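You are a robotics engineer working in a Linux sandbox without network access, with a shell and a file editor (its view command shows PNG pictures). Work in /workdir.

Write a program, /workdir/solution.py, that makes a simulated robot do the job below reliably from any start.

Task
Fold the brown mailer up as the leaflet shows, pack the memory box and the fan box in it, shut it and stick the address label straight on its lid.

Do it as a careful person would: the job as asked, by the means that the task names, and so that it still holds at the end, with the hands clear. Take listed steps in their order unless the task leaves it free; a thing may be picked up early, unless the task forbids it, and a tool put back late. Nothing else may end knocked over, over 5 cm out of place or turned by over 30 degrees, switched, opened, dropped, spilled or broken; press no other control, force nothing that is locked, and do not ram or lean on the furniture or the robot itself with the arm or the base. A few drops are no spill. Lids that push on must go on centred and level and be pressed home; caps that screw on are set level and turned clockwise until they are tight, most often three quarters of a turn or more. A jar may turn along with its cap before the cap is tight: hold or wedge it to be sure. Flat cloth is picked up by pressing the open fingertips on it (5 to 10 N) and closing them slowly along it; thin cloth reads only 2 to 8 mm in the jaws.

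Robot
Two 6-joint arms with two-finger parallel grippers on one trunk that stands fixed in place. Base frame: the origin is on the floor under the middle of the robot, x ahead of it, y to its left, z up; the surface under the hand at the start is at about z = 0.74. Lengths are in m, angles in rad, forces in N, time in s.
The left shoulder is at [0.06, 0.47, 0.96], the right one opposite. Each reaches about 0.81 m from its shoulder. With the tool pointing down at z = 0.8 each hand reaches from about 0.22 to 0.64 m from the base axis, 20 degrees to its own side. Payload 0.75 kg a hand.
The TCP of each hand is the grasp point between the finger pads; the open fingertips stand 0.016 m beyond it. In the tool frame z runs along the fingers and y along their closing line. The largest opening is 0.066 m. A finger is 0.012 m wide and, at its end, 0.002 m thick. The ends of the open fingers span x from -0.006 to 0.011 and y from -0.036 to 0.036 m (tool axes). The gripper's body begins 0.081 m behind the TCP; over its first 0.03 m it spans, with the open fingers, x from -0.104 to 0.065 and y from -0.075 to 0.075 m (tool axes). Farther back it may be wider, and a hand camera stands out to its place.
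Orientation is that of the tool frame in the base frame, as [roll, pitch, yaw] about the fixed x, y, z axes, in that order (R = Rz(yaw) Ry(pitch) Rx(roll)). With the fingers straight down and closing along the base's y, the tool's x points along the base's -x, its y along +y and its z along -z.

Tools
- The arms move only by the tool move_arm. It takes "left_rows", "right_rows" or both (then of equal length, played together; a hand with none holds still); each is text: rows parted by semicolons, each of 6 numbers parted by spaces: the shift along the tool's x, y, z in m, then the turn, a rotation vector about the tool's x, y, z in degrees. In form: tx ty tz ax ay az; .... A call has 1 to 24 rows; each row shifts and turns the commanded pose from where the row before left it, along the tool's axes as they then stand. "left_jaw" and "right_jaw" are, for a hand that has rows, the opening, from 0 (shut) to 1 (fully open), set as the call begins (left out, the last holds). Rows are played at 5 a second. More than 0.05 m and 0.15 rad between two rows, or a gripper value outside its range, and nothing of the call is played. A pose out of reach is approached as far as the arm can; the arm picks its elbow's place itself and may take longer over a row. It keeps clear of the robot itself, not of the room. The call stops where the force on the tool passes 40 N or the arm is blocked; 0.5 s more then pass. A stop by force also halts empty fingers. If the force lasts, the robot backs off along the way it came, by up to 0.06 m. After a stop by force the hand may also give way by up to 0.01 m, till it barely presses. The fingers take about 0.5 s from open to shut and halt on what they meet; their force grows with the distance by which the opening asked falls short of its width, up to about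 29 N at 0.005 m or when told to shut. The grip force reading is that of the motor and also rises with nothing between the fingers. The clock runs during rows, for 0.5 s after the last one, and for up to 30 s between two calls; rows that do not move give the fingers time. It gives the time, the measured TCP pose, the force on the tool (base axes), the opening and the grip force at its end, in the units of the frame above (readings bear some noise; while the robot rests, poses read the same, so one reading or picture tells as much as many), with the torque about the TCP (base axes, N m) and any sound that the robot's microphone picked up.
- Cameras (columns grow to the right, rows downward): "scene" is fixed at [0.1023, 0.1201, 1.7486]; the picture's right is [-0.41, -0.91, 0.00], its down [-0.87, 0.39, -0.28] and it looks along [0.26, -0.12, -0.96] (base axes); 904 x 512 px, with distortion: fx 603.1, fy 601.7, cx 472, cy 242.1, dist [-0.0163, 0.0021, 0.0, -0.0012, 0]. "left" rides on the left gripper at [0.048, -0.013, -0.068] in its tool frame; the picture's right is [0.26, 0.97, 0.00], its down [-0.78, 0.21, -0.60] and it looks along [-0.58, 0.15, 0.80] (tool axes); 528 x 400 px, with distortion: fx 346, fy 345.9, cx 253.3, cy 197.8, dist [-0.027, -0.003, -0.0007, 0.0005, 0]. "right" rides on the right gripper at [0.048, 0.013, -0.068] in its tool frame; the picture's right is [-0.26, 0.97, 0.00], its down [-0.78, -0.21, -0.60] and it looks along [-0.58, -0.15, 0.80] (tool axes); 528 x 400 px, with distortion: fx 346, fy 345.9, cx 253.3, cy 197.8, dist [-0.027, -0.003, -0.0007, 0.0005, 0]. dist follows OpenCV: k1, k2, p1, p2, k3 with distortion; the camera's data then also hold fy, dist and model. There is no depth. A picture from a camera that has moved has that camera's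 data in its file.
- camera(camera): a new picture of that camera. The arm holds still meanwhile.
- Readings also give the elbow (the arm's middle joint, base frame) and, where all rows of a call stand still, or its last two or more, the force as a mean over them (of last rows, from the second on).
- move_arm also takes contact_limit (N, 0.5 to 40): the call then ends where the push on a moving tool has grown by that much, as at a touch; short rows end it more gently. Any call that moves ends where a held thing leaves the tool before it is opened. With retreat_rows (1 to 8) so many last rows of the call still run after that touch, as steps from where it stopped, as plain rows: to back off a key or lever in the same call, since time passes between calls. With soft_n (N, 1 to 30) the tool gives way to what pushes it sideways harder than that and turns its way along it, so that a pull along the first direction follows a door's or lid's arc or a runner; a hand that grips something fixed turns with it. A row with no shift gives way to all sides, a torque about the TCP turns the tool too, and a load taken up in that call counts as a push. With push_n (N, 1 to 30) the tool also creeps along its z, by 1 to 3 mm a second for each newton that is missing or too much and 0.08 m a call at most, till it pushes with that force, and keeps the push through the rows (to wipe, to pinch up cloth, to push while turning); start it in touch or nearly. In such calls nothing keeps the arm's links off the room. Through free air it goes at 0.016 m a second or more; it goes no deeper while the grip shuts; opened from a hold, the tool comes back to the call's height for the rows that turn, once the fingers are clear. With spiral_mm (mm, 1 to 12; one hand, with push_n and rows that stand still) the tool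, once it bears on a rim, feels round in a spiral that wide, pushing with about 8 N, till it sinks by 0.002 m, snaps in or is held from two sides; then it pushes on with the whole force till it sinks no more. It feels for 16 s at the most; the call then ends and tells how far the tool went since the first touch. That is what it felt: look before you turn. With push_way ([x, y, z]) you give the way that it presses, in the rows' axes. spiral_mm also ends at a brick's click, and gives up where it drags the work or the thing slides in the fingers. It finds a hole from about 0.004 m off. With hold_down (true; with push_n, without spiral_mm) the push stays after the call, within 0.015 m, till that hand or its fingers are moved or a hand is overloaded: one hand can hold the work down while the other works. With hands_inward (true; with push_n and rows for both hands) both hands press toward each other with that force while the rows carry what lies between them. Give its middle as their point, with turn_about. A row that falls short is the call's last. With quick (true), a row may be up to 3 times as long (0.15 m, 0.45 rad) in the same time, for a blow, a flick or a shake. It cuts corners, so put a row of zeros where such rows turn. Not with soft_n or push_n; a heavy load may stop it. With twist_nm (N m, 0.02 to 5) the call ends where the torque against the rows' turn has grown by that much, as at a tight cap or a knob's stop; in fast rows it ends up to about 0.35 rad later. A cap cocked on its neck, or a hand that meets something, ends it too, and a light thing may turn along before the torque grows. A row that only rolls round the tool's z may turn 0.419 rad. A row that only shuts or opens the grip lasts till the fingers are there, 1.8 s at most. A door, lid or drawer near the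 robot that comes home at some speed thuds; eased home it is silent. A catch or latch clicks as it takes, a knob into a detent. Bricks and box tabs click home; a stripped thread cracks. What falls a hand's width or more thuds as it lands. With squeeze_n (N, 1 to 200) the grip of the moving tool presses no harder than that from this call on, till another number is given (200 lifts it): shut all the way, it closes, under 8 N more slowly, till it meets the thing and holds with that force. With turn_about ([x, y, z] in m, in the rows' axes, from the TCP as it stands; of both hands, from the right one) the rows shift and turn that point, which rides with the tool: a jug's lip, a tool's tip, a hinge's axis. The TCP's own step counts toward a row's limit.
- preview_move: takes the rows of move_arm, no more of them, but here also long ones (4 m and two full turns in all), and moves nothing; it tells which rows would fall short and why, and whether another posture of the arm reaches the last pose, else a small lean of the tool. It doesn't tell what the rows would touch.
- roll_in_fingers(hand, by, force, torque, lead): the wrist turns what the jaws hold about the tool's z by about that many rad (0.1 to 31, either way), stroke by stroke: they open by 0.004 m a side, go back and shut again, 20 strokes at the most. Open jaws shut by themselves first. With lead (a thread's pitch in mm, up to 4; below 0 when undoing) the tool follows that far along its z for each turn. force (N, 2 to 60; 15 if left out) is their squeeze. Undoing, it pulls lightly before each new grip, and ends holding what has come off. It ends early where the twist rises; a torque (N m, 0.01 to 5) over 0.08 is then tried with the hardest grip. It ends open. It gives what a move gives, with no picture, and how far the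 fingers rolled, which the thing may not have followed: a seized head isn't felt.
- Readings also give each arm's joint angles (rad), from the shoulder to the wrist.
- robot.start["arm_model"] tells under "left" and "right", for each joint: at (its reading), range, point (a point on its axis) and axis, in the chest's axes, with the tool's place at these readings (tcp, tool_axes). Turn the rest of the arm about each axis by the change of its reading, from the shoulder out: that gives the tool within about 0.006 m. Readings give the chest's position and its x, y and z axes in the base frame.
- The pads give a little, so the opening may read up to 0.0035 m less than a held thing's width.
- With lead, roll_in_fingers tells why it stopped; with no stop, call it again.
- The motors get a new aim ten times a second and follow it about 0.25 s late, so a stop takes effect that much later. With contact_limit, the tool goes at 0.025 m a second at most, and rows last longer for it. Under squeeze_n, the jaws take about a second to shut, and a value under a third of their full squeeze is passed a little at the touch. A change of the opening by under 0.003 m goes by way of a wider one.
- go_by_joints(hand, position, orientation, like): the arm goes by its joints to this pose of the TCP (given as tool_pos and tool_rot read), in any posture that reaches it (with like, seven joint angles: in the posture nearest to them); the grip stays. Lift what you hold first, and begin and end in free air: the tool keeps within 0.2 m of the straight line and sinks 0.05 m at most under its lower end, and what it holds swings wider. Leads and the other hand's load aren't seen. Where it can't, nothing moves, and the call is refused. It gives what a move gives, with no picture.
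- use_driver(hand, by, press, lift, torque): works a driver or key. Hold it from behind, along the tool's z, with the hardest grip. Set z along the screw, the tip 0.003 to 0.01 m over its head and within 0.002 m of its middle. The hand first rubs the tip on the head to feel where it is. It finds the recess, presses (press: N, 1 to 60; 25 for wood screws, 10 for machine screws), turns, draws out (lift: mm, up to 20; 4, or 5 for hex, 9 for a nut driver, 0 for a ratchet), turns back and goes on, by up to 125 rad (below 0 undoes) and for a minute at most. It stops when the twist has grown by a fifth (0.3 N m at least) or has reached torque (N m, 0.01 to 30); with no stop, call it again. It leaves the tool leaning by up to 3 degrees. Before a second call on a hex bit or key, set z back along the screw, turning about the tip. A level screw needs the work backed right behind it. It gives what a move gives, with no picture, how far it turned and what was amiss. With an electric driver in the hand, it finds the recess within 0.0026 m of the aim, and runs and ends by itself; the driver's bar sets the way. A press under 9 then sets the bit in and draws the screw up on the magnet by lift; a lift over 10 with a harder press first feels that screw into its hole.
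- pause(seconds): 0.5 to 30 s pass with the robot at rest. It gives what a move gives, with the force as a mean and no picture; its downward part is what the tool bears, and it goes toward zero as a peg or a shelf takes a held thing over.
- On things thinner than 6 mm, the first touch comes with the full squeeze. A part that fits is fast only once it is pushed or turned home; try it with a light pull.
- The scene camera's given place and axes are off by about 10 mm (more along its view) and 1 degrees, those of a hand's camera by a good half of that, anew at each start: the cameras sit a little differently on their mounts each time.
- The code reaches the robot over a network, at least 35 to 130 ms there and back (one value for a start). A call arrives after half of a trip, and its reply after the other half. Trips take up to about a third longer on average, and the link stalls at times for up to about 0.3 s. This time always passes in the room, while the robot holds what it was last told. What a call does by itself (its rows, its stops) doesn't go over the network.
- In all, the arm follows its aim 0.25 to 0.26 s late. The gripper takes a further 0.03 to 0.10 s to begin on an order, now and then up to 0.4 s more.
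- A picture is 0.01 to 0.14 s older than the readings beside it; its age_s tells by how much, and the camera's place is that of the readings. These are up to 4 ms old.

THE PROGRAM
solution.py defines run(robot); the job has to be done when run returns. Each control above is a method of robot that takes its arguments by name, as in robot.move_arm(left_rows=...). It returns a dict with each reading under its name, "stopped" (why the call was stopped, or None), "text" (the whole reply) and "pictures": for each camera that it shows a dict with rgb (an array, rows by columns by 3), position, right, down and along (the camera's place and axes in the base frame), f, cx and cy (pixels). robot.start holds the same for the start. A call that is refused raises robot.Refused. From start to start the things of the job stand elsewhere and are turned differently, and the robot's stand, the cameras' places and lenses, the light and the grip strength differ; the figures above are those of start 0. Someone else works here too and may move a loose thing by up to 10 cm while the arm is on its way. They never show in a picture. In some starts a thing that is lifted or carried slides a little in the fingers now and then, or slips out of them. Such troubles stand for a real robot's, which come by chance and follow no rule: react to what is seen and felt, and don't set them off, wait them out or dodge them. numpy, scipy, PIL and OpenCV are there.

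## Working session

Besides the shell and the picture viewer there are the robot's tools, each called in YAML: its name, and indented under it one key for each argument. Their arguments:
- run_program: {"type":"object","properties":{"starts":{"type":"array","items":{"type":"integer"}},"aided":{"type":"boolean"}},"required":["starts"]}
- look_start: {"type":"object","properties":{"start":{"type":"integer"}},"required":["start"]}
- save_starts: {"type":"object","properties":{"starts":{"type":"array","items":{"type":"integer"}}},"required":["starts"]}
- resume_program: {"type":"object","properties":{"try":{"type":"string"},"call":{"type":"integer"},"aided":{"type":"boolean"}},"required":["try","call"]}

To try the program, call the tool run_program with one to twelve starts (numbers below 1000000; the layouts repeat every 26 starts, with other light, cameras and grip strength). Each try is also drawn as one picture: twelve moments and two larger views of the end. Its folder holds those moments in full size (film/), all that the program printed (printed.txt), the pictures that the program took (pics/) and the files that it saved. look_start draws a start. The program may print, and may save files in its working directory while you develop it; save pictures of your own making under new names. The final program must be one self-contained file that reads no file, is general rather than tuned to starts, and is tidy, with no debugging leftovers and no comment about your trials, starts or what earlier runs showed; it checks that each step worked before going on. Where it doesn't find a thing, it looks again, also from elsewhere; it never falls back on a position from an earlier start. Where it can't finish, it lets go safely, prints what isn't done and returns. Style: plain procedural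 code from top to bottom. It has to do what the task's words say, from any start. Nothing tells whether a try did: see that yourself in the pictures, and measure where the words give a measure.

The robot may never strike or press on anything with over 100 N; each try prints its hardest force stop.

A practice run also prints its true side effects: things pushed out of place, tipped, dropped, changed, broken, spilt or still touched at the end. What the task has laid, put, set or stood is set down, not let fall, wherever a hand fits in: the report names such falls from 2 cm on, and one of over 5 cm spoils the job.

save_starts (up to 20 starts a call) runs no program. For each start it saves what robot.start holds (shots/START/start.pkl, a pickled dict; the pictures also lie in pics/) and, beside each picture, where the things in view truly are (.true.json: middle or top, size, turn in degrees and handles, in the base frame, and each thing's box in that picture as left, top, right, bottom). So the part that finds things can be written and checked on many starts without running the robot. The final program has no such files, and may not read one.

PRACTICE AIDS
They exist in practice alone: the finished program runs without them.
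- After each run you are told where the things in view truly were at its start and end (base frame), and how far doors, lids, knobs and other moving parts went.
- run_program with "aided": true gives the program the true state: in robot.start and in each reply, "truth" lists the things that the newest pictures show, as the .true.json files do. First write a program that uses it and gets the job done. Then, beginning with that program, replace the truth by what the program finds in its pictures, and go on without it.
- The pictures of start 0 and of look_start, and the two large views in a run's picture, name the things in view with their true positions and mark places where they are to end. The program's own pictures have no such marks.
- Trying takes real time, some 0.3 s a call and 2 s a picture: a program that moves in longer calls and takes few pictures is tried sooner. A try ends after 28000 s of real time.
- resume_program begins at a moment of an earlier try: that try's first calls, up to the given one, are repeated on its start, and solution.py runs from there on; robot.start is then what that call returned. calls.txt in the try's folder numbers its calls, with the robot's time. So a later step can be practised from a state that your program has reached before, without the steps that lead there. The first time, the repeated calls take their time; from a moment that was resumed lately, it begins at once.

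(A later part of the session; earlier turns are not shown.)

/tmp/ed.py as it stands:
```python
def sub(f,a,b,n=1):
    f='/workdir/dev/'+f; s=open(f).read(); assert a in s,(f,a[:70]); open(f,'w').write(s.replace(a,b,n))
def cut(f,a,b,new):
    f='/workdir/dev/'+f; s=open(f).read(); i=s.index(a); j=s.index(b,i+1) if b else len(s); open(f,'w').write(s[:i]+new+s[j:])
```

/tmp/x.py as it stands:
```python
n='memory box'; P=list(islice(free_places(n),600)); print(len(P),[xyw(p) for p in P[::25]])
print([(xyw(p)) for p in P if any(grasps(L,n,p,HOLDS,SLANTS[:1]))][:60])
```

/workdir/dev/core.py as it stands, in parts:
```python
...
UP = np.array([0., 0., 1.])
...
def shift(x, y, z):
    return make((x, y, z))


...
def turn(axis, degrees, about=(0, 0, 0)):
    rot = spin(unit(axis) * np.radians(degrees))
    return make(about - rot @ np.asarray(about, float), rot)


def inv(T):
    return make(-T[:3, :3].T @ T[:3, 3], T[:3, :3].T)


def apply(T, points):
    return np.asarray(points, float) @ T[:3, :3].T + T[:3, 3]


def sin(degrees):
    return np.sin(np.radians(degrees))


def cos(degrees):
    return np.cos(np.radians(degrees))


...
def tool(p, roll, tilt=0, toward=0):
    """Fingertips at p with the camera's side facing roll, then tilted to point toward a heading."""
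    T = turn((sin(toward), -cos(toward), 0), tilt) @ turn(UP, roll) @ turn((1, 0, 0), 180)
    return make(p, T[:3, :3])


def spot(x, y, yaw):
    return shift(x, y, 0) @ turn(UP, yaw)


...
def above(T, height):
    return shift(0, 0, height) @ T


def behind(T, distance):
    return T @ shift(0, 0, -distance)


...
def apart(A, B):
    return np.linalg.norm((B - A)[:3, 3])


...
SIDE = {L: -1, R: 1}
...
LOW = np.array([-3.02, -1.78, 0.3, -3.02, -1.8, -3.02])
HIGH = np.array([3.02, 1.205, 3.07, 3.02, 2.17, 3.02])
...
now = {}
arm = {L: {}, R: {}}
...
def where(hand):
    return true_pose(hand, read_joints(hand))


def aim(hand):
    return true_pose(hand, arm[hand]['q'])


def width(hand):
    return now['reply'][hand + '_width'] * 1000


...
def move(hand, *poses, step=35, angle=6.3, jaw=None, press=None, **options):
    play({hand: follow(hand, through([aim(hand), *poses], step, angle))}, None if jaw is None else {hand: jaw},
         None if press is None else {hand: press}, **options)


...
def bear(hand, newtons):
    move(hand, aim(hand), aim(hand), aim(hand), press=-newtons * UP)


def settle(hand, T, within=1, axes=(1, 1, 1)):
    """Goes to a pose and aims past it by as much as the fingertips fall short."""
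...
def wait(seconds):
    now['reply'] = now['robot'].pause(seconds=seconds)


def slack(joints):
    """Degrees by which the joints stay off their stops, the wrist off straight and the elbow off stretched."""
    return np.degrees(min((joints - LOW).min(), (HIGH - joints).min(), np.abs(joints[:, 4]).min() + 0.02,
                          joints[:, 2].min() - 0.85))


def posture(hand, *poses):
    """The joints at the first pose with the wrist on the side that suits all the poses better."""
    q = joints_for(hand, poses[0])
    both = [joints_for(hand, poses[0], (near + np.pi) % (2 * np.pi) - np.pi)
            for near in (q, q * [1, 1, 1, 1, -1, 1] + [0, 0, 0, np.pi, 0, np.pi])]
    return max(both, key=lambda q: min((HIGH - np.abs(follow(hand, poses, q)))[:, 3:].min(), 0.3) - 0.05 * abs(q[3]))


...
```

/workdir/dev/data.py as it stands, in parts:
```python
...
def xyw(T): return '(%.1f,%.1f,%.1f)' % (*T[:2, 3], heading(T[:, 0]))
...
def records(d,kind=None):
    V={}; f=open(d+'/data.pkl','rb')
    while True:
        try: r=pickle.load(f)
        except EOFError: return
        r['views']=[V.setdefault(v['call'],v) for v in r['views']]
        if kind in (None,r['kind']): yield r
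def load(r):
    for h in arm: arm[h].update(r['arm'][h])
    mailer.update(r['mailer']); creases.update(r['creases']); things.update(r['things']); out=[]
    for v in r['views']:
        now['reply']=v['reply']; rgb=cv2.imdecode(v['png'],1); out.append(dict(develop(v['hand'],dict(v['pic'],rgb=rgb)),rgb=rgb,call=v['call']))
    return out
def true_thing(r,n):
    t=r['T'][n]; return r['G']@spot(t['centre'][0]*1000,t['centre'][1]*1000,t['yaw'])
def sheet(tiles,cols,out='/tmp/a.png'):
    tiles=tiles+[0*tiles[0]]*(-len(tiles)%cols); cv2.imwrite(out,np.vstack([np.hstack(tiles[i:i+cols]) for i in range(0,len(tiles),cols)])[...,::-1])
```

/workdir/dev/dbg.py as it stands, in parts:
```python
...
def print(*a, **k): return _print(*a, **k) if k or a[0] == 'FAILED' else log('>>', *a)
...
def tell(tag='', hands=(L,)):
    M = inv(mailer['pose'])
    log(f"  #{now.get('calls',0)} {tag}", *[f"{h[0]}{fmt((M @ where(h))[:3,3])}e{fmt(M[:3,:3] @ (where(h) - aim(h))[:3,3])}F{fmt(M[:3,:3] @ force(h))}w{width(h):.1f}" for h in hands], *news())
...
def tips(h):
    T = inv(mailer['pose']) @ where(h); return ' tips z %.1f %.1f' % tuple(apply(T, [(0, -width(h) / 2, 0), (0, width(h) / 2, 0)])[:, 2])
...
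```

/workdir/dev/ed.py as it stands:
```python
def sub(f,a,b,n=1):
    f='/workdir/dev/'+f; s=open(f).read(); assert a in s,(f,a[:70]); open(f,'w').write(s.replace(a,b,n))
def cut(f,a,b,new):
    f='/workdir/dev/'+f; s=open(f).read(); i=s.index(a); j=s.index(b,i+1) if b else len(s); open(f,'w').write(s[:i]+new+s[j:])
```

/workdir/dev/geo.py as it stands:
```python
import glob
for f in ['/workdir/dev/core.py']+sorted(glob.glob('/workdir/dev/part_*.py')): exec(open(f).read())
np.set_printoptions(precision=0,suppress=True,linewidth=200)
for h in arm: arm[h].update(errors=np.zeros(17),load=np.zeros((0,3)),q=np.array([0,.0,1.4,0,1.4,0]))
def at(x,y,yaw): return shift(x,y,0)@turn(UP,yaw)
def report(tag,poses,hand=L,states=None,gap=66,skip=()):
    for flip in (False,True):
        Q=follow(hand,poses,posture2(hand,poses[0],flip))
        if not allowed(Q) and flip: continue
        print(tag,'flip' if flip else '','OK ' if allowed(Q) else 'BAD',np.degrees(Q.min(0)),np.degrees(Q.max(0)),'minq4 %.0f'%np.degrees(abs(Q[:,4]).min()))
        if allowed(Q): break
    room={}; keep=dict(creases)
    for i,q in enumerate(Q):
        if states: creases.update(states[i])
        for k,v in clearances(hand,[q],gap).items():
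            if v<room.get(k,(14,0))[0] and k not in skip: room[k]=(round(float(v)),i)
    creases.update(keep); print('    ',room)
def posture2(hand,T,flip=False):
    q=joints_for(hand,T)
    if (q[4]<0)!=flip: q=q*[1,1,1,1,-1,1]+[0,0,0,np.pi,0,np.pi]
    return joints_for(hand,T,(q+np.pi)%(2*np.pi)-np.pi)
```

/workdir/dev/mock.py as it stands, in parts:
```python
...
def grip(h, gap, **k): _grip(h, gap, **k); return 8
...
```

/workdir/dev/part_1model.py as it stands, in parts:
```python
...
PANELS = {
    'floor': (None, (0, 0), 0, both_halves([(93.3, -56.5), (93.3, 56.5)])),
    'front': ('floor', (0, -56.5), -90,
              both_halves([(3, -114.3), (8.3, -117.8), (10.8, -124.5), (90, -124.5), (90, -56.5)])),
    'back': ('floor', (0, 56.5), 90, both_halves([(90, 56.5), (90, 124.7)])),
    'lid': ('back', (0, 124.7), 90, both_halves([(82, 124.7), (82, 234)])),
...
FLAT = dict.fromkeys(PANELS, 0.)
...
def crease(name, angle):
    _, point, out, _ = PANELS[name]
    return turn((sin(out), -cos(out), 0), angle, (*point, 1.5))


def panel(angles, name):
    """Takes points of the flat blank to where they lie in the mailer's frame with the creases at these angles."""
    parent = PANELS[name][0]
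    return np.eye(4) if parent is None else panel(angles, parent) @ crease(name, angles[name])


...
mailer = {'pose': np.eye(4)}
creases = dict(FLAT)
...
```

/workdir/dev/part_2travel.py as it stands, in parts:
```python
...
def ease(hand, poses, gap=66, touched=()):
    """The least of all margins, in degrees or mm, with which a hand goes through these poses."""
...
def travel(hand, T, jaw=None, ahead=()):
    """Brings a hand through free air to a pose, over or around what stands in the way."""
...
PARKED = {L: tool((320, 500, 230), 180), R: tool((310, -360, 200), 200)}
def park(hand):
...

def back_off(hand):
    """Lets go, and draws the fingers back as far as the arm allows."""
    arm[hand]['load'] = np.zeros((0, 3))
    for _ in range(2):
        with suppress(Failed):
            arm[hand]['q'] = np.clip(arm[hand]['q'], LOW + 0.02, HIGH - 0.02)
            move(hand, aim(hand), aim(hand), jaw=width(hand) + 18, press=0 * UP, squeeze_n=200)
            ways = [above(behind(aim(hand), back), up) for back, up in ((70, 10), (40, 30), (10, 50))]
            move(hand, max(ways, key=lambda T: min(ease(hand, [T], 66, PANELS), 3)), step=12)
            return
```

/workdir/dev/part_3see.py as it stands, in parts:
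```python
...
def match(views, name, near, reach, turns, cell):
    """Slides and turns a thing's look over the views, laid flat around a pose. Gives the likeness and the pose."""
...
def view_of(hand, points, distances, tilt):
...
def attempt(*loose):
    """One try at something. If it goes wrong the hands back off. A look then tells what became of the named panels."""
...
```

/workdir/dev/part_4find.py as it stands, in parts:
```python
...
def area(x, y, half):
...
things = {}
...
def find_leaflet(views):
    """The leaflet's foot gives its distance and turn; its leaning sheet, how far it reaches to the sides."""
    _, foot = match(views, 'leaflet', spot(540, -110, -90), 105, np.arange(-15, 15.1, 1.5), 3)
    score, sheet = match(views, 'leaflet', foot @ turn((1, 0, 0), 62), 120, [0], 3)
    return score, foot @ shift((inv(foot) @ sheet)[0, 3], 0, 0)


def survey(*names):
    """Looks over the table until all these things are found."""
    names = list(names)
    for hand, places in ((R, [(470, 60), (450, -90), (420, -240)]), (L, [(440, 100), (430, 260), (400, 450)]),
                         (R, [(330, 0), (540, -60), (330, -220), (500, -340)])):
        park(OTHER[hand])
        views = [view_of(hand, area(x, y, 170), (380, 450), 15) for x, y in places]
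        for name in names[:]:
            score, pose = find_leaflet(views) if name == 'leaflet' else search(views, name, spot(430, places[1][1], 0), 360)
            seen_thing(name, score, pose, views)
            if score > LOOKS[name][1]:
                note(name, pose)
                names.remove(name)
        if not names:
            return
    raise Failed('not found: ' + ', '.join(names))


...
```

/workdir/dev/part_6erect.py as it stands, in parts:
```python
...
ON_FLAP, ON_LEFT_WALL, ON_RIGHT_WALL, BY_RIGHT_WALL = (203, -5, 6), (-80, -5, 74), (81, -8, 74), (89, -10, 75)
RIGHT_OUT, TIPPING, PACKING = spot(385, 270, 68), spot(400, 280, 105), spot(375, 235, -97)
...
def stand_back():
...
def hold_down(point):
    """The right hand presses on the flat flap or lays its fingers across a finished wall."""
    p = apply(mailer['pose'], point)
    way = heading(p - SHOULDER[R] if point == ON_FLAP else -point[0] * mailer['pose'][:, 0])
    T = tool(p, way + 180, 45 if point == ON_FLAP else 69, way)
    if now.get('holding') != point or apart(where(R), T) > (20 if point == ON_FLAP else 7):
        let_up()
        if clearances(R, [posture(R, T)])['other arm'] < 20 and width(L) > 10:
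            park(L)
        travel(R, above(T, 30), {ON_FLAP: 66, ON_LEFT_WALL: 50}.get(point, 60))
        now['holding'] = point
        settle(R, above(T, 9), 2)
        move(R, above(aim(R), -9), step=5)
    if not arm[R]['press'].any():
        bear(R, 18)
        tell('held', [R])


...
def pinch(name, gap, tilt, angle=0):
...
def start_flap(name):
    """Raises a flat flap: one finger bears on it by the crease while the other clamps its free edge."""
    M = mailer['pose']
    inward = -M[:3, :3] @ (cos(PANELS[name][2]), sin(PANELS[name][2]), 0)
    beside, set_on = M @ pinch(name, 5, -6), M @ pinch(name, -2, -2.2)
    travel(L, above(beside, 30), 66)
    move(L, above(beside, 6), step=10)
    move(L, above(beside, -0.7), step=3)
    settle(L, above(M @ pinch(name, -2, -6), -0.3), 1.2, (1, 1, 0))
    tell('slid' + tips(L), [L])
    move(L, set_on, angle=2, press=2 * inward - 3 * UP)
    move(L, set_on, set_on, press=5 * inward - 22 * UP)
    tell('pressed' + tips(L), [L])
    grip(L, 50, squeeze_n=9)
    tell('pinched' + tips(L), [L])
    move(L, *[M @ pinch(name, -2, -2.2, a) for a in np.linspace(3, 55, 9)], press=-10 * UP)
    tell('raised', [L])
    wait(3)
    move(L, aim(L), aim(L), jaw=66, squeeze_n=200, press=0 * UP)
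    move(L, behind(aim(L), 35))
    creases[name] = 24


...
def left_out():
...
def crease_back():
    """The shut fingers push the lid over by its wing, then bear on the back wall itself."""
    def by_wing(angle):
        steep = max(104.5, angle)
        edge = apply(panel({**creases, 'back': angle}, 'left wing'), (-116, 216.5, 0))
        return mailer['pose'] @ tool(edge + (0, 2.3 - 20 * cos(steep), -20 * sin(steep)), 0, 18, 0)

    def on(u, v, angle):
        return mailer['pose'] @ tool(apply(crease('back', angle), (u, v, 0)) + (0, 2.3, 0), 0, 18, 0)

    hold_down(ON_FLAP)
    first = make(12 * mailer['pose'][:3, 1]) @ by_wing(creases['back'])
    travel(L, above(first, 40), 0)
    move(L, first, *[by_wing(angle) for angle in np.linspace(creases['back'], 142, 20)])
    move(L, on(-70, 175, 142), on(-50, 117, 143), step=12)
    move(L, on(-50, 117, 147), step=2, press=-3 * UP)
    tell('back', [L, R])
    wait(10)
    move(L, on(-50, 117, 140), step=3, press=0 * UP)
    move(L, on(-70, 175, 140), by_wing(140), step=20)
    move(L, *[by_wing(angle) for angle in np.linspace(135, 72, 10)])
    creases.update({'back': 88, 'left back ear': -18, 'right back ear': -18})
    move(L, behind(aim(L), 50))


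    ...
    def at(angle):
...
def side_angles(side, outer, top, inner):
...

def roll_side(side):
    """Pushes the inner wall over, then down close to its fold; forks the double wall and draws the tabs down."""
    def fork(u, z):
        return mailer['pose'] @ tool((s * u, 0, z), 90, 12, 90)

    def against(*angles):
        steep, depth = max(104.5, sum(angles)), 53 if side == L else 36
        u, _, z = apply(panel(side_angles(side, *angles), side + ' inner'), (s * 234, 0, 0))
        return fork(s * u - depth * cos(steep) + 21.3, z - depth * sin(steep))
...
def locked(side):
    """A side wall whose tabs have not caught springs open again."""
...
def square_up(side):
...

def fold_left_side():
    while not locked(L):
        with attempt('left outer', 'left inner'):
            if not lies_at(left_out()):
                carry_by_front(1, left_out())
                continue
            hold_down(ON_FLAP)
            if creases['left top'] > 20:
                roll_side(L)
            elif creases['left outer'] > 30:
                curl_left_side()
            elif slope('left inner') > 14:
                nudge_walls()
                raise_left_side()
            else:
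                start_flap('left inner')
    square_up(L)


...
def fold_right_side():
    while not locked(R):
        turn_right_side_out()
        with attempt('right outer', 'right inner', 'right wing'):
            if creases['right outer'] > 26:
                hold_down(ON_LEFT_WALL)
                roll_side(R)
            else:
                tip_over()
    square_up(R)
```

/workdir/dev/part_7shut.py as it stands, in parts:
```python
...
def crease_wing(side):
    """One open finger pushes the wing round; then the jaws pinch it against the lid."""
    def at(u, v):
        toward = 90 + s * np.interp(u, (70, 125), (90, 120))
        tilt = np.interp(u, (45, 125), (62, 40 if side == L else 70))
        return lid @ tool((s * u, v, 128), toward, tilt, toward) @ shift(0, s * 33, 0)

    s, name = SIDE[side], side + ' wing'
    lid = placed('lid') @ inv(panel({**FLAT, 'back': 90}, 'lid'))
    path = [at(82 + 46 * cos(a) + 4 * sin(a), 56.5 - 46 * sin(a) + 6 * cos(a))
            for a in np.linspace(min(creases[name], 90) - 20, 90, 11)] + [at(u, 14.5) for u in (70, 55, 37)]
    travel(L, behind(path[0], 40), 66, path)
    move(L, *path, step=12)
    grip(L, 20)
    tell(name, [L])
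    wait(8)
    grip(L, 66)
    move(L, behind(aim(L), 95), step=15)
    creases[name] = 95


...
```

View /workdir/runs/067_start83/film.png

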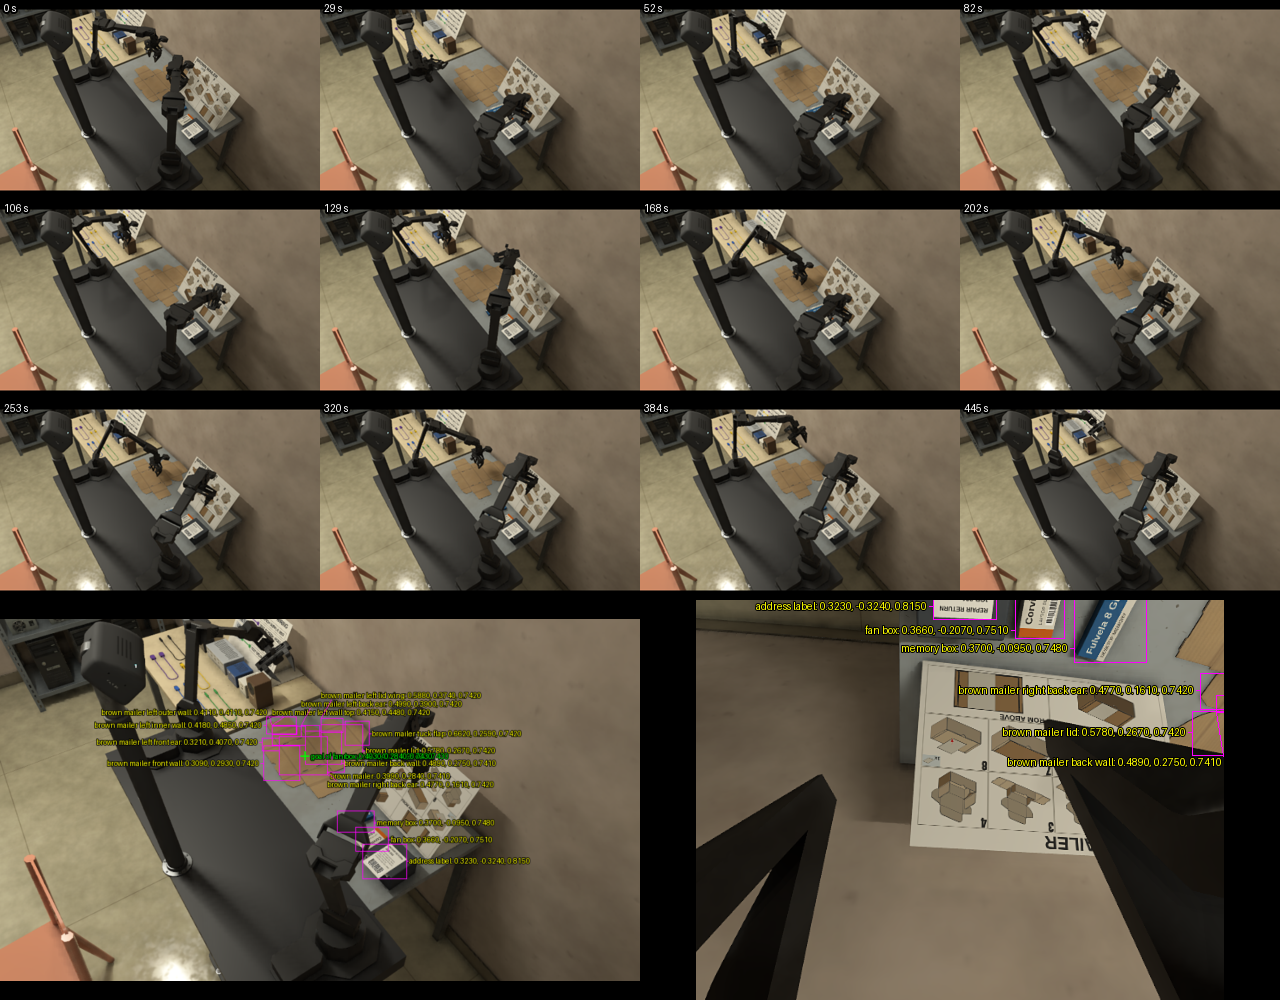

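```bash
cd /workdir && cat dev/mock.py dev/data.py dev/m dev/b; grep -m2 "stopped in row" runs/067_start83/log.txt | cut -c1-300; sed -n '128,152p' runs/067_start83/calls.txt | tr '\n' ';'
```

```text
# dry run: an ideal robot in an ideal world. mock.py start [V: draw pictures of the blank for the calibration] 
import sys, pickle, json, runpy, os, time, inspect, numpy as np, cv2
from scipy.spatial.transform import Rotation as Rot
s = int(sys.argv[1]); VIS = 'V' in sys.argv
G = runpy.run_path('/workdir/solution.py')['run'].__globals__; globals().update({k: v for k, v in G.items() if not k.startswith('__') and k != 's'})
TT = {}
for c in ['scene', 'left', 'right']:
    for t in json.load(open(f'/workdir/shots/{s}/pics/000_{c}.true.json'))['things']: TT[t['name']] = t
tp = lambda n: spot(TT[n]['centre'][0] * 1000, TT[n]['centre'][1] * 1000, TT[n]['yaw'])
LEAF = json.load(open('/workdir/dev/leaflets.json')) if os.path.exists('/workdir/dev/leaflets.json') else {}
class Robot:
    class Refused(Exception): pass
    def __init__(self):
        self.start = pickle.load(open(f'/workdir/shots/{s}/start.pkl', 'rb')); self.r = {k: v for k, v in self.start.items() if k not in ('arm_model', 'pictures')}; self.n = 0
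    def move_arm(self, **k):
        r = self.r = dict(self.r)
        for h in ('left', 'right'):
            if h + '_rows' not in k: continue
            T = make(np.array(r[h + '_tool_pos']) * 1000 - [0, 0, 740], Rot.from_euler('xyz', r[h + '_tool_rot']).as_matrix()); q = np.delete(r[h + '_joint angles'], 2)
            rows = k[h + '_rows'].split(';')
            for row in rows:
                v = np.array(row.split(), float); assert np.linalg.norm(v[:3]) < .05 and np.linalg.norm(v[3:]) < 8.59, v
                T = T @ make(v[:3] * 1000, spin(np.radians(v[3:]))); q0 = q; q = backward(h, T, q)
                if abs(q - q0).max() > .45: print('JUMP', h, np.degrees(q0).round(), np.degrees(q).round())
            r[h + '_tool_pos'] = list((T[:3, 3] + [0, 0, 740]) / 1000); r[h + '_tool_rot'] = list(Rot.from_matrix(T[:3, :3]).as_euler('xyz')); r[h + '_joint angles'] = list(np.insert(q, 2, 0))
            if h + '_jaw' in k: r[h + '_width'] = max(k[h + '_jaw'] * .066, now.get('thick', 0) / 1000)
        r['clock'] += .5 + .2 * len(rows); r['heard'] = 'click, click' if k.get('squeeze_n') == 15 else None
        return r
    def go_by_joints(self, hand, position, orientation, like):
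        if 'W' in sys.argv and like[5] * self.r[hand + '_joint angles'][5] < 0: told['flip'] = told.get('flip', '') + ' %s%.0f' % (inspect.stack()[5].function[:7], np.degrees(like[3]))
        r = self.r = dict(self.r); r[hand + '_tool_pos'] = position; r[hand + '_tool_rot'] = orientation; r[hand + '_joint angles'] = like; return r
    def pause(self, seconds): self.r['clock'] += seconds; return self.r
    def camera(self, camera):
        self.n += 1; h = camera; p = dict(self.start['pictures'][h]); C = read_pose(h) @ arm[h]['mount']
        p.update(position=(C[:3, 3] + [0, 0, 740]) / 1000, right=C[:3, 0], down=C[:3, 1], along=C[:3, 2], dist=np.zeros(5))
        if VIS:
            v = G['_develop'](h, p); m = silhouette(v, inv(G['camera'](v, ERR[h])) @ tp('brown mailer'), FLAT)[..., None]; p['rgb'] = np.uint8(m * (160, 130, 100) + (1 - m) * 120)
        return dict(pictures={h: p})
ERR = {h: np.random.default_rng(s + len(h)).normal(size=17) * SPREAD for h in arm}
print = _print
os.makedirs(f'/tmp/m{s}', exist_ok=True); os.chdir(f'/tmp/m{s}'); open('log.txt', 'w')
r = Robot(); G['MOCK'] = True
def calibrate():
    mailer.update(pose=tp('brown mailer'), brown=1.2); park(R); park(L); v = picture(L); return [dict(v, over=tool((0, 0, 400), 0))] * 4
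if not VIS: G['calibrate'] = calibrate
_match = match; G['match'] = lambda v, n, *a: (1, spot(*json.load(open('/workdir/dev/tables.json'))[str(s)], 0)) if n == 'table' else _match(v, n, *a)
def fake_search(views, name, near, reach, swing=180):
    if name in things or name == 'label': return 1, (near if reach < 200 else things[name])
    return 1, tp(TNAME.get(name, name))
G.update(search=fake_search, find_leaflet=lambda v: (1, spot(*LEAF[str(s)])), track=lambda *a: (1, mailer['pose'], dict(creases)), where=aim, confirm=lambda *a: True, in_hand=lambda *a: True)
if 'F' in sys.argv: G['look'] = lambda *a: None
_grip = grip
def grip(h, gap, **k): _grip(h, gap, **k); return 8
G['grip'] = grip
_play = play; told = {}
def play(joints, *a, **k):
    for h, Q in joints.items():
        gap = (a[0] or {}).get(h, width(h)) if a else width(h)
        c = {n: round(float(v)) for n, v in clearances(h, Q[::-2], gap).items() if v < (-2 if n == 'table' else (0 if 'P' in sys.argv else -99) if n in PANELS else -99 if n in BOXES and 'B' not in sys.argv else 3)}
        d = max(np.linalg.norm(apply(true_pose(h, q), (0, 0, -217)) - SHOULDER[h]) for q in Q)
        if d > 580: c['wrist'] = -round(d)
        if min((Q - LOW).min(), (HIGH - Q).min()) < float(os.environ.get('QM', 2.6)) / 57.3: c['q%d' % np.minimum(Q - LOW, HIGH - Q).min(0).argmin()] = round(np.degrees(min((Q - LOW).min(), (HIGH - Q).min())))
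        if 'Y' in sys.argv and h == L:
            P = np.vstack([arm_points(h, q, gap) for q in Q]); P = P[(P[:, 2] < 125) & (P[:, 0] > 400)]; c.pop('beyond', 0)
            if len(P) and P[:, 1].max() > 590: p = P[P[:, 1].argmax()].round(); c['Y'] = -float(p[1] + p[0] / 1e3 + p[2] / 1e6).__round__(6)
        if c and 'calibrate' not in [f.function for f in inspect.stack()[1:7]] and c.get('other arm', -99) < float(os.environ.get('OA', -20)):
            key = h[0] + ':' + '<'.join([f.function for f in inspect.stack()[1:9] if f.function not in ('move', 'run', '<module>', 'travel', 'until', '<lambda>', 'grip', 'settle', 'bear')][:2]); o = told.setdefault(key, {})
            for n, v in c.items(): o[n] = min(v, o.get(n, 999))
    return _play(joints, *a, **k)
G['play'] = play
_carry = carry; _drag = drag
def swept(*places):
    P = np.vstack([apply(T @ panel(creases, n), RIMS[n][0]) for T in through([mailer['pose'], *places], 10, 3) for n in PANELS])
    for n in SHAPES:
        d = outside(P, obstacles[n]).min()
        if d < 10 and things[n][2, 3] < 1: told.setdefault('SWEPT ' + inspect.stack()[2].function, {})[n] = round(d)
def carry(*p): swept(*p); _carry(*p)
def drag(p): swept(p); told['drag'] = round(apart(p, mailer['pose'])); _drag(p)
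_set = set_down
def set_down(h, n, hold, p): told['sets'] = told.get('sets', '') + h[0] + n[0] + ' '; _set(h, n, hold, p)
if 'DY' in os.environ: _lo = left_out; G['left_out'] = lambda: _lo() @ turn(UP, float(os.environ['DY']))
G.update(carry=carry, drag=drag, set_down=set_down)
try: G['run'](r); print(s, 'mock ok', [l[:70] for l in open('log.txt') if l.startswith(('>>', 'NO'))][:4], round(r.r['clock']), 's', r.n, 'pics cpu %.0f' % time.process_time(), str(told).replace("'", ''))
except Exception as e: print(s, repr(e), str(told).replace("'", ''), list(dict.fromkeys(l[:90].strip() for l in open('log.txt') if l.startswith(('>>', 'NO'))))[:3] if isinstance(e, Failed) else open('log.txt').read()[-400:])
if 'X' in sys.argv: exec(open('/tmp/x.py').read())
exec(open('/workdir/dev/geo.py').read())
import pickle,sys,time
np.set_printoptions(precision=1)
def log(*a,**k): pass
def keep(*a,**k): pass
def xyw(T): return '(%.1f,%.1f,%.1f)' % (*T[:2, 3], heading(T[:, 0]))
def short(n): return ''.join(w[0] for w in n.split())
def records(d,kind=None):
    V={}; f=open(d+'/data.pkl','rb')
    while True:
        try: r=pickle.load(f)
        except EOFError: return
        r['views']=[V.setdefault(v['call'],v) for v in r['views']]
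        if kind in (None,r['kind']): yield r
def load(r):
    for h in arm: arm[h].update(r['arm'][h])
    mailer.update(r['mailer']); creases.update(r['creases']); things.update(r['things']); out=[]
    for v in r['views']:
        now['reply']=v['reply']; rgb=cv2.imdecode(v['png'],1); out.append(dict(develop(v['hand'],dict(v['pic'],rgb=rgb)),rgb=rgb,call=v['call']))
    return out
def true_thing(r,n):
    t=r['T'][n]; return r['G']@spot(t['centre'][0]*1000,t['centre'][1]*1000,t['yaw'])
def sheet(tiles,cols,out='/tmp/a.png'):
    tiles=tiles+[0*tiles[0]]*(-len(tiles)%cols); cv2.imwrite(out,np.vstack([np.hstack(tiles[i:i+cols]) for i in range(0,len(tiles),cols)])[...,::-1])
#!/bin/bash
# m "<layouts>" flags
cd /workdir; L=$1; shift; [ "$L" = all ] && L=$(seq 0 25)
for s in $L; do echo $s; done | OMP_NUM_THREADS=1 OPENBLAS_NUM_THREADS=1 xargs -P2 -I{} python3 dev/mock.py {} "$@" | sed 's/mock ok \[\]//; s/ s [0-9]* pics cpu/\//' | cut -c1-420
#!/bin/bash
# b <last step|-> [rundir:mark ...]: builds solution.py for practice
cd /workdir; cat dev/core.py dev/part_*.py dev/dbg.py > solution.py; [ -f dev/extra.py ] && cat dev/extra.py >> solution.py; echo "LAST = '$1'" >> solution.py; shift
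python3 - "$@" >> solution.py <<'P'
import sys,glob,base64,zlib,pickle,os
print('STATE = []')
for a in sys.argv[1:]:
    d,m=a.split(':'); f=sorted(glob.glob(f'runs/{d}/state_{m}.pkl'),key=len)[0]; b=open(f,'rb').read(); print('STATE.append(',base64.b64encode(zlib.compress(b)),')')
    ck=pickle.loads(b)[1]['clock']; rows=[l.split() for l in open(os.path.dirname(f)+'/calls.txt')]; rows=[r for r in rows if r[0].isdigit()]
    print(f,'clock',ck,min([r for r in rows if 'pause' in ' '.join(r)],key=lambda r:abs(float(r[1])-ck))[:3],file=sys.stderr)
P
python3 -c "import ast;ast.parse(open('solution.py').read())"; date +%T
  !! 116 {'stopped': 'stopped in row 5 (left hand): the force on the tool passed its limit at 40 N (the readings are from after the '}
>> Trying again: stopped in row 5 (left hand): the force on the tool passed its limit at 40 N (the readings are from after the stop); the commanded pose is now the measured one
128 218.2 s camera;129 225.7 s move_arm;130 227.2 s move_arm;131 228.6 s move_arm;132 229.8 s move_arm;133 230.6 s move_arm;134 232.1 s move_arm;135 233.1 s move_arm;136 235.1 s move_arm;137 236.1 s move_arm;138 238.1 s move_arm;139 239.1 s go_by_joints;140 242.9 s move_arm;141 244.0 s pause;142 244.1 s camera;143 246.9 s move_arm;144 248.0 s pause;145 248.1 s camera;146 252.9 s move_arm;147 254.3 s move_arm;148 255.5 s move_arm;149 256.2 s move_arm;150 257.8 s move_arm;151 258.8 s move_arm;152 260.8 s move_arm;
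```

```bash
cd /workdir && cat > /tmp/l.py <<'E'
import sys,glob; sys.path.insert(0,'/workdir/dev')
from data import *
tiles=[]
for d in sorted(glob.glob('/workdir/runs/06[57]*')):
  for r in records(d,'thing'):
    if r['name']!='leaflet': continue
    views=load(r); T=things['table']
    _, foot = match(views, 'leaflet', T@spot(40, -240, -90), 60, np.arange(-15, 15.1, 1.5), 3)
    score, sh = match(views, 'leaflet', foot @ turn((1, 0, 0), 62), 120, [0], 3)
    P=foot @ shift((inv(foot) @ sh)[0, 3], 0, 0)
    print(d[-2:],'%.2f %.2f'%(_,score), xyw(inv(true_thing(r,'mailer leaflet')@shift(0,-96,0))@P),end=' | ')
    if d.endswith('80') and not tiles: tiles=[v['rgb'] for v in views]
sheet(tiles,3)
E
python3 /tmp/l.py
```

```text
52 0.34 0.56 (1.2,1.4,-0.2) | 55 0.50 0.51 (0.4,0.5,0.8) | 59 0.45 0.55 (0.9,1.5,0.1) | 62 0.39 0.51 (-0.8,0.8,-0.8) | 64 0.53 0.61 (0.9,3.6,-0.6) | 68 0.30 0.33 (-83.1,-0.2,0.2) | 73 0.41 0.49 (-3.3,5.2,-0.5) | 76 0.42 0.43 (-1.8,3.8,0.1) | 79 0.42 0.55 (3.0,-0.9,-0.1) | 80 0.41 0.46 (-0.6,5.5,-0.0) | 80 0.21 0.22 (-69.6,5.6,-0.0) | 80 0.41 0.40 (2.4,5.5,-0.0) | 82 0.27 0.43 (-2.5,2.5,-1.0) | 83 0.49 0.48 (1.4,0.1,0.1) | 84 0.54 0.56 (0.6,3.2,-0.3) | 85 0.49 0.55 (0.4,1.4,0.1) | 86 0.39 0.52 (0.2,2.6,1.0) | 87 0.54 0.63 (-0.8,4.3,0.1) | 88 0.50 0.45 (-1.1,1.5,-0.7) | 89 0.45 0.55 (-1.5,1.5,0.5) | 90 0.36 0.52 (1.5,1.9,-0.6) | 94 0.39 0.49 (-1.8,3.5,0.1) | 
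```

View /tmp/a.png

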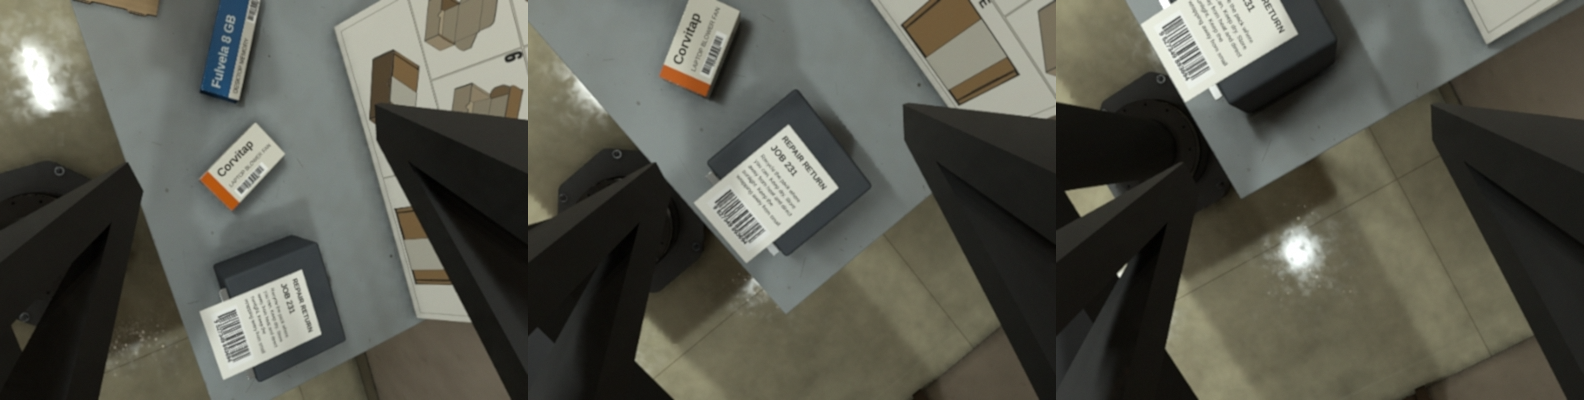

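```bash
cd /workdir/dev
cat > /tmp/e.py <<'E'
from ed import *
sub('part_4find.py', """match(views, 'leaflet', spot(540, -110, -90), 105, np.arange(-15, 15.1, 1.5), 3)
    score, sheet = match(views, 'leaflet', foot @ turn((1, 0, 0), 62), 120, [0], 3)""",
"""match(views, 'leaflet', things['table'] @ spot(40, -240, -90), (18, 75), np.arange(-15, 15.1, 1.5), 3)
    score, sheet = match(views, 'leaflet', foot @ turn((1, 0, 0), 62), (54, 15), [0], 3)""")
sub('part_4find.py', """        views = [view_of(hand, area(x, y, 170), (380, 450), 15) for x, y in places]
""", """        places = places + (things['table'][:2, 3] - (500, 130)) / 2
        views = [view_of(hand, area(x, y, 170), (380, 450), 15) for x, y in places]
""")
sub('part_6erect.py', """    beside, set_on = M @ pinch(name, 5, -6), M @ pinch(name, -2, -2.2)
    travel(L, above(beside, 30), 66)
    move(L, above(beside, 6), step=10)
    move(L, above(beside, -0.7), step=3)
    settle(L, above(M @ pinch(name, -2, -6), -0.3), 1.2, (1, 1, 0))
    tell('slid' + tips(L), [L])
""", """    beside = M @ pinch(name, 6, -6)
    travel(L, above(beside, 30), 66)
    settle(L, above(beside, 6), 1.5)
    move(L, above(aim(L), -8), step=2)
    tell('ground' + tips(L), [L])
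    M = above(M, apply(where(L), [(0, -33, 0), (0, 33, 0)])[:, 2].min() + 0.2)
    set_on = M @ pinch(name, -2, -2.2)
    settle(L, above(M @ pinch(name, 6, -6), 1.1), 0.6, UP)
    settle(L, above(M @ pinch(name, -2, -6), 1.1))
    tell('slid' + tips(L), [L])
""")
sub('part_6erect.py', """    move(L, *[M @ pinch(name, -2, -2.2, a) for a in np.linspace(3, 55, 9)], press=-10 * UP)
""", """    move(L, *[M @ pinch(name, -2, -2.2, a) for a in np.linspace(0, 3, 12)])
    tell('begun' + tips(L), [L])
    move(L, *[M @ pinch(name, -2, -2.2, a) for a in np.linspace(6, 55, 9)], press=-10 * UP)
""")
sub('part_6erect.py', """    T = tool(p, way + 180, 45 if point == ON_FLAP else 69, way)
""", """    T = max((tool(p, way + 180, tilt, way) for tilt in ((45, 35, 25) if point == ON_FLAP else (69,))),
            key=lambda T: min(slack(posture(R, T)[None]), 10))
""")
cut('part_6erect.py', "def roll_side(side):", "def fold_left_side():", '''def fork(side, u, z, outer=90):
    """The hand astride a side wall, leaning with it."""
    return mailer['pose'] @ crease(side + ' outer', outer - 90) @ tool((SIDE[side] * u, 0, z), 90, 12, 90)


def push_over(side):
    """One open finger pushes the side upright, then its inner wall over and down, close to the fold."""
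    def against(*angles):
        steep, depth = max(104.5, sum(angles)), 53 if side == L else 36
        u, _, z = apply(panel(side_angles(side, *angles), side + ' inner'), (s * 234, 0, 0))
        return fork(side, s * u - depth * cos(steep) + 21.3, z - depth * sin(steep))

    s, (outer, top, inner) = SIDE[side], [creases[side + part] for part in (' outer', ' top', ' inner')]
    travel(L, behind(against(outer - 9, top, inner), 65), 38)
    move(L, *[against(angle, top, inner) for angle in np.linspace(outer - 9, 90, 10)], step=12)
    move(L, against(90, 18, inner + 5), step=2, press=-2.5 * s * mailer['pose'][:3, 0])
    tell('upright', [L])
    move(L, *[against(90, angle, inner + 15) for angle in np.linspace(20, 85, 9)], press=0 * UP)
    tell('top', [L])


def roll_side(side):
    """Straddles the side wall's fold, creases it between the fingers, pinches the wall shut and draws the tabs down."""
    outer = creases[side + ' outer']
    if creases[side + ' inner'] < 48:
        push_over(side)
    else:
        path = [fork(side, 80, 61, angle) for angle in np.linspace(outer, 90, 9)]
        travel(L, behind(path[0], 45), 38, path)
        move(L, *path, step=9)
        tell('again', [L])
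    move(L, fork(side, 87, 59), step=4)
    move(L, fork(side, 85, 57), fork(side, 85, 46), step=2, jaw=21)
    tell('narrow', [L])
    wait(3)
    move(L, fork(side, 77, 45), fork(side, 77, 21), step=4, jaw=38)
    tell('forked', [L])
    now['clicks'] = 0
    creases.update(side_angles(side, 50, 55, 65))
    move(L, fork(side, 90, 23), step=3, jaw=0)
    for u, squeeze in ((91, 15), (92, 20)):
        grip(L, 0, squeeze_n=200)
        tell('pinched', [L])
        grip(L, 0, squeeze_n=squeeze)
        move(L, fork(side, u, 13), step=2, press=-14 * UP)
        tell('drawn', [L])
        if now['clicks'] >= 2:
            break
        if squeeze < 20:
            move(L, aim(L), fork(side, 90, 24), step=4, jaw=15, press=0 * UP)
    move(L, aim(L), aim(L), jaw=45, squeeze_n=200, press=0 * UP)
    move(L, behind(aim(L), 85))
    if now['clicks']:
        creases.update(side_angles(side, 90, 90, 90))


def stands(side):
    """A side wall whose tabs have not caught springs open again."""
    return creases[side + ' outer'] > 80 and creases[side + ' top'] > 45


def press_home(side):
    """Bears on the side wall above its two tabs, unless both have been heard to click."""
    creases.update({**side_angles(side, 90, 93, 87), side + ' front ear': 90, side + ' back ear': 90, 'front': 86})
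    while now['clicks'] < 2:
        with attempt():
            T = mailer['pose'] @ tool((SIDE[side] * 88, -8, 71), 90 - 90 * SIDE[side])
            travel(L, above(T, 30), 58)
            settle(L, above(T, 9))
            move(L, above(aim(L), -9), step=3)
            bear(L, 22)
            tell('home', [L])
            move(L, above(T, 30), step=8, press=0 * UP)
            break


''')
sub('part_6erect.py', "while not locked(L):", "while not stands(L):")
sub('part_6erect.py', "while not locked(R):", "while not stands(R):")
sub('part_6erect.py', "    square_up(L)", "    press_home(L)")
sub('part_6erect.py', "    square_up(R)", "    press_home(R)")
sub('part_7shut.py', """    wait(8)
    grip(L, 66)
    move(L, behind(aim(L), 95), step=15)
""", """    wait(8)
    move(L, at(50, 14.5), step=5)
    grip(L, 66)
    move(L, behind(aim(L), 85), step=10)
""")
sub('part_2travel.py', """    for _ in range(2):
        with suppress(Failed):
            arm[hand]['q']""", """    for _ in range(2 if aim(hand)[2, 3] < 195 or width(hand) < 60 else 0):
        with suppress(Failed):
            arm[hand]['q']""")
sub('part_6erect.py', "'left back ear': -18, 'right back ear': -18", "'left back ear': -14, 'right back ear': -14")
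E
python3 /tmp/e.py 2>&1 || (cp /tmp/e.py ./_e.py; python3 _e.py; rm _e.py); cat geo.py; grep -h " back l" ../runs/06[57]*/log.txt | grep -o "b=1.*" | tr '\n' ';'
```

```text
import glob
for f in ['/workdir/dev/core.py']+sorted(glob.glob('/workdir/dev/part_*.py')): exec(open(f).read())
np.set_printoptions(precision=0,suppress=True,linewidth=200)
for h in arm: arm[h].update(errors=np.zeros(17),load=np.zeros((0,3)),q=np.array([0,.0,1.4,0,1.4,0]))
def at(x,y,yaw): return shift(x,y,0)@turn(UP,yaw)
def report(tag,poses,hand=L,states=None,gap=66,skip=()):
    for flip in (False,True):
        Q=follow(hand,poses,posture2(hand,poses[0],flip))
        if not allowed(Q) and flip: continue
        print(tag,'flip' if flip else '','OK ' if allowed(Q) else 'BAD',np.degrees(Q.min(0)),np.degrees(Q.max(0)),'minq4 %.0f'%np.degrees(abs(Q[:,4]).min()))
        if allowed(Q): break
    room={}; keep=dict(creases)
    for i,q in enumerate(Q):
        if states: creases.update(states[i])
        for k,v in clearances(hand,[q],gap).items():
            if v<room.get(k,(14,0))[0] and k not in skip: room[k]=(round(float(v)),i)
    creases.update(keep); print('    ',room)
def posture2(hand,T,flip=False):
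    q=joints_for(hand,T)
    if (q[4]<0)!=flip: q=q*[1,1,1,1,-1,1]+[0,0,0,np.pi,0,np.pi]
    return joints_for(hand,T,(q+np.pi)%(2*np.pi)-np.pi)
b=146 lbe=-18 lo=1 lt=1 li=27 rbe=-18;b=145 lbe=-17 lt=1 li=28 rbe=-17;b=143 lbe=-12 lo=0 lt=1 li=27 rbe=-12;b=145 lbe=-17 lo=0 lt=1 li=27 rbe=-17;b=145 lbe=-17 lo=0 lt=1 li=27 rbe=-17;b=143 lbe=-14 lo=0 lt=1 li=27 rbe=-14;b=145 lbe=-17 lo=1 lt=1 li=27 rbe=-17;b=142 lbe=-10 lo=0 lt=1 li=27 rbe=-10;b=145 lbe=-16 lo=0 lt=1 li=27 rbe=-16;b=142 lbe=-12 lo=0 lt=1 li=27 rbe=-12;b=145 lbe=-17 lo=0 lt=1 li=27 rbe=-17;b=144 lbe=-15 lt=1 li=26;b=146 lbe=-18 lo=0 lt=1 li=27 rbe=-18;b=145 lbe=-17 lt=1 li=28 rbe=-17;b=145 lbe=-16 lt=1 li=27 rbe=-16;b=145 lbe=-17 lt=1 li=27 rbe=-17;
```

```bash
cd /workdir/dev && grep -c "def push_over" part_6erect.py; cat > _e.py <<'E'
from ed import *
sub('part_6erect.py', """    outer = creases[side + ' outer']
    if creases[side + ' inner'] < 48:
""", """    outer, curl = creases[side + ' outer'], creases[side + ' top'] + creases[side + ' inner']
    if curl < 80:
""")
sub('part_6erect.py', """    move(L, fork(side, 87, 59), step=4)
    move(L, fork(side, 85, 57), fork(side, 85, 46), step=2, jaw=21)
    tell('narrow', [L])
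    wait(3)
    move(L, fork(side, 77, 45), fork(side, 77, 21), step=4, jaw=38)
""", """    if curl > 25:
        move(L, fork(side, 87, 59), step=4)
        move(L, fork(side, 85, 57), fork(side, 85, 46), step=2, jaw=21)
        tell('narrow', [L])
        wait(3)
    move(L, fork(side, 77, 48), fork(side, 77, 21), step=4, jaw=38)
""")
cut('part_2travel.py', "def back_off(hand):", None, '''def back_off(hand):
    """Lets go, and draws the fingers back as far as the arm allows."""
    arm[hand]['load'] = np.zeros((0, 3))
    for _ in range(2):
        with suppress(Failed):
            arm[hand]['q'] = np.clip(arm[hand]['q'], LOW + 0.02, HIGH - 0.02)
            move(hand, aim(hand), aim(hand), jaw=width(hand) + 18, press=0 * UP, squeeze_n=200)
            if apart(aim(hand), PARKED[hand]) > 30 and aim(hand)[2, 3] < 260:
                ways = [above(behind(aim(hand), back), up) for back, up in ((70, 10), (40, 30), (10, 50))]
                move(hand, max(ways, key=lambda T: min(ease(hand, [T], 66, PANELS), 3)), step=12)
            return
''') if False else sub('part_2travel.py', """    for _ in range(2 if aim(hand)[2, 3] < 195 or width(hand) < 60 else 0):""", "    for _ in range(2):")
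sub('part_2travel.py', """            ways = [above(behind(aim(hand), back), up) for back, up in ((70, 10), (40, 30), (10, 50))]
            move(hand, max(ways, key=lambda T: min(ease(hand, [T], 66, PANELS), 3)), step=12)
""", """            if apart(aim(hand), PARKED[hand]) > 30 and aim(hand)[2, 3] < 260:
                ways = [above(behind(aim(hand), back), up) for back, up in ((70, 10), (40, 30), (10, 50))]
                move(hand, max(ways, key=lambda T: min(ease(hand, [T], 66, PANELS), 3)), step=12)
""")
E
python3 _e.py; cat > /tmp/x.py <<'E'
told.clear(); now['tries']=9
for side,place,pt in ((L,left_out(),ON_FLAP),(R,RIGHT_OUT,ON_LEFT_WALL)):
    stand_back(); park(L)
    mailer['pose']=place; creases.update(FLAT); creases.update({'front':86,'back':88,'left front ear':88,'left back ear':88})
    if side==R: creases.update(side_angles(L,90,90,90)); creases.update({'right front ear':88,'right back ear':88})
    creases.update(side_angles(side,51,55,65)); hold_down(pt); roll_side(side); now['clicks']=0; press_home(side)
    print(side,told,[l for l in open('log.txt') if l.startswith(('>>','NO'))]); told.clear()
E
cd ..; dev/b - ; python3 dev/mock.py 0 F X P | tail -2 | cut -c1-1200; dev/m all F
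```

```text
1
02:10:36
left {} []
right {} []
1  887/ 11 {SWEPT fold_front: {leaflet: 5}, drag: 96, l:start_flap<fold_front: {table: -2}, l:start_flap<fold_back: {table: -2}, sets: rm lm rf lf }
0  908/ 13 {sets: rf rm lm rf lf , drag: 67, l:start_flap<fold_front: {table: -2}, l:start_flap<fold_back: {table: -2}}
3  891/ 13 {drag: 67, l:start_flap<fold_front: {table: -2}, l:start_flap<fold_back: {table: -2}, sets: rm lm rf lf }
2 mock ok ['NOWAY the left hand finds no free way [ 52.  31.  75. -25.  64. 153.] ', '>> Trying again: the left hand finds no free way\n'] 911/ 23 {l:start_flap<fold_front: {table: -2}, SWEPT crease_front: {memory box: 0}, l:start_flap<fold_back: {table: -2}, SWEPT start_back: {memory box: 0}, SWEPT carry_by_front: {memory box: 8}, SWEPT turn_right_side_out: {memory box: -2}, SWEPT tip_over: {memory box: -2}, sets: l
4  896/ 12 {sets: rf rm rm lm lf , SWEPT fold_front: {leaflet: 8}, drag: 192, l:start_flap<fold_front: {table: -2}, l:start_flap<fold_back: {table: -2}}
5  889/ 11 {drag: 128, l:start_flap<fold_front: {table: -2}, l:start_flap<fold_back: {table: -2}, sets: rm lm rf lf , r:take_box<bring_box: {feeder: 2}}
6  865/ 12 {sets: rm lm rf lf , drag: 26, l:start_flap<fold_front: {table: -2}, l:start_flap<fold_back: {table: -2}}
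7  872/ 11 {sets: lm lm rf lf , l:start_flap<fold_front: {table: -2}, l:start_flap<fold_back: {table: -2}}
8  867/ 12 {sets: lm lm rf lf , l:start_flap<fold_front: {table: -2}, l:start_flap<fold_back: {table: -2}}
9  880/ 12 {sets: lf rm lm lf , drag: 42, l:start_flap<fold_front: {table: -2}, l:start_flap<fold_back: {table: -2}, r:take_box<bring_box: {feeder: 1}}
10  872/ 11 {sets: rm rf lm lf , drag: 23, l:start_flap<fold_front: {table: -2}, l:start_flap<fold_back: {table: -2}}
11  854/ 11 {sets: lm lm lf , drag: 44, l:start_flap<fold_front: {table: -2}, l:start_flap<fold_back: {table: -2}}
12  903/ 12 {drag: 143, l:start_flap<fold_front: {table: -2}, l:start_flap<fold_back: {table: -2}, sets: rm lm rf lf }
13  850/ 11 {drag: 103, l:start_flap<fold_front: {table: -2}, l:start_flap<fold_back: {table: -2}, sets: lm rf lf }
14  882/ 11 {SWEPT fold_front: {leaflet: 5}, drag: 110, l:start_flap<fold_front: {table: -2}, l:start_flap<fold_back: {table: -2}, sets: rm lm rf lf }
15  851/ 10 {sets: rm lm rf lf , drag: 71, l:start_flap<fold_front: {table: -2}, l:start_flap<fold_back: {table: -2}}
16  878/ 13 {sets: lm rf rm lm lf , l:start_flap<fold_front: {table: -2}, l:start_flap<fold_back: {table: -2}}
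17  837/ 10 {l:start_flap<fold_front: {table: -2}, l:start_flap<fold_back: {table: -2}, sets: lm rf lf }
18  867/ 10 {sets: rm lm rf lf , drag: 31, l:start_flap<fold_front: {table: -2}, l:start_flap<fold_back: {table: -2}}
19  841/ 10 {l:start_flap<fold_front: {table: -2}, l:start_flap<fold_back: {table: -2}, sets: lm rf lf }
20  885/ 11 {drag: 90, l:start_flap<fold_front: {table: -2}, l:start_flap<fold_back: {table: -2}, sets: rm lm rf lf }
21  829/ 9 {sets: lm lm lf , drag: 78, l:start_flap<fold_front: {table: -2}, l:start_flap<fold_back: {table: -2}}
22  869/ 11 {sets: rm lm rf lf , drag: 9, l:start_flap<fold_front: {table: -2}, l:start_flap<fold_back: {table: -2}}
23  849/ 10 {drag: 43, l:start_flap<fold_front: {table: -2}, l:start_flap<fold_back: {table: -2}, sets: rm lm lf }
24  883/ 10 {sets: rm lm rf lf , l:start_flap<fold_front: {table: -2}, l:start_flap<fold_back: {table: -2}}
25  869/ 10 {drag: 30, l:start_flap<fold_front: {table: -2}, l:start_flap<fold_back: {table: -2}, sets: rm lm rf lf }
```

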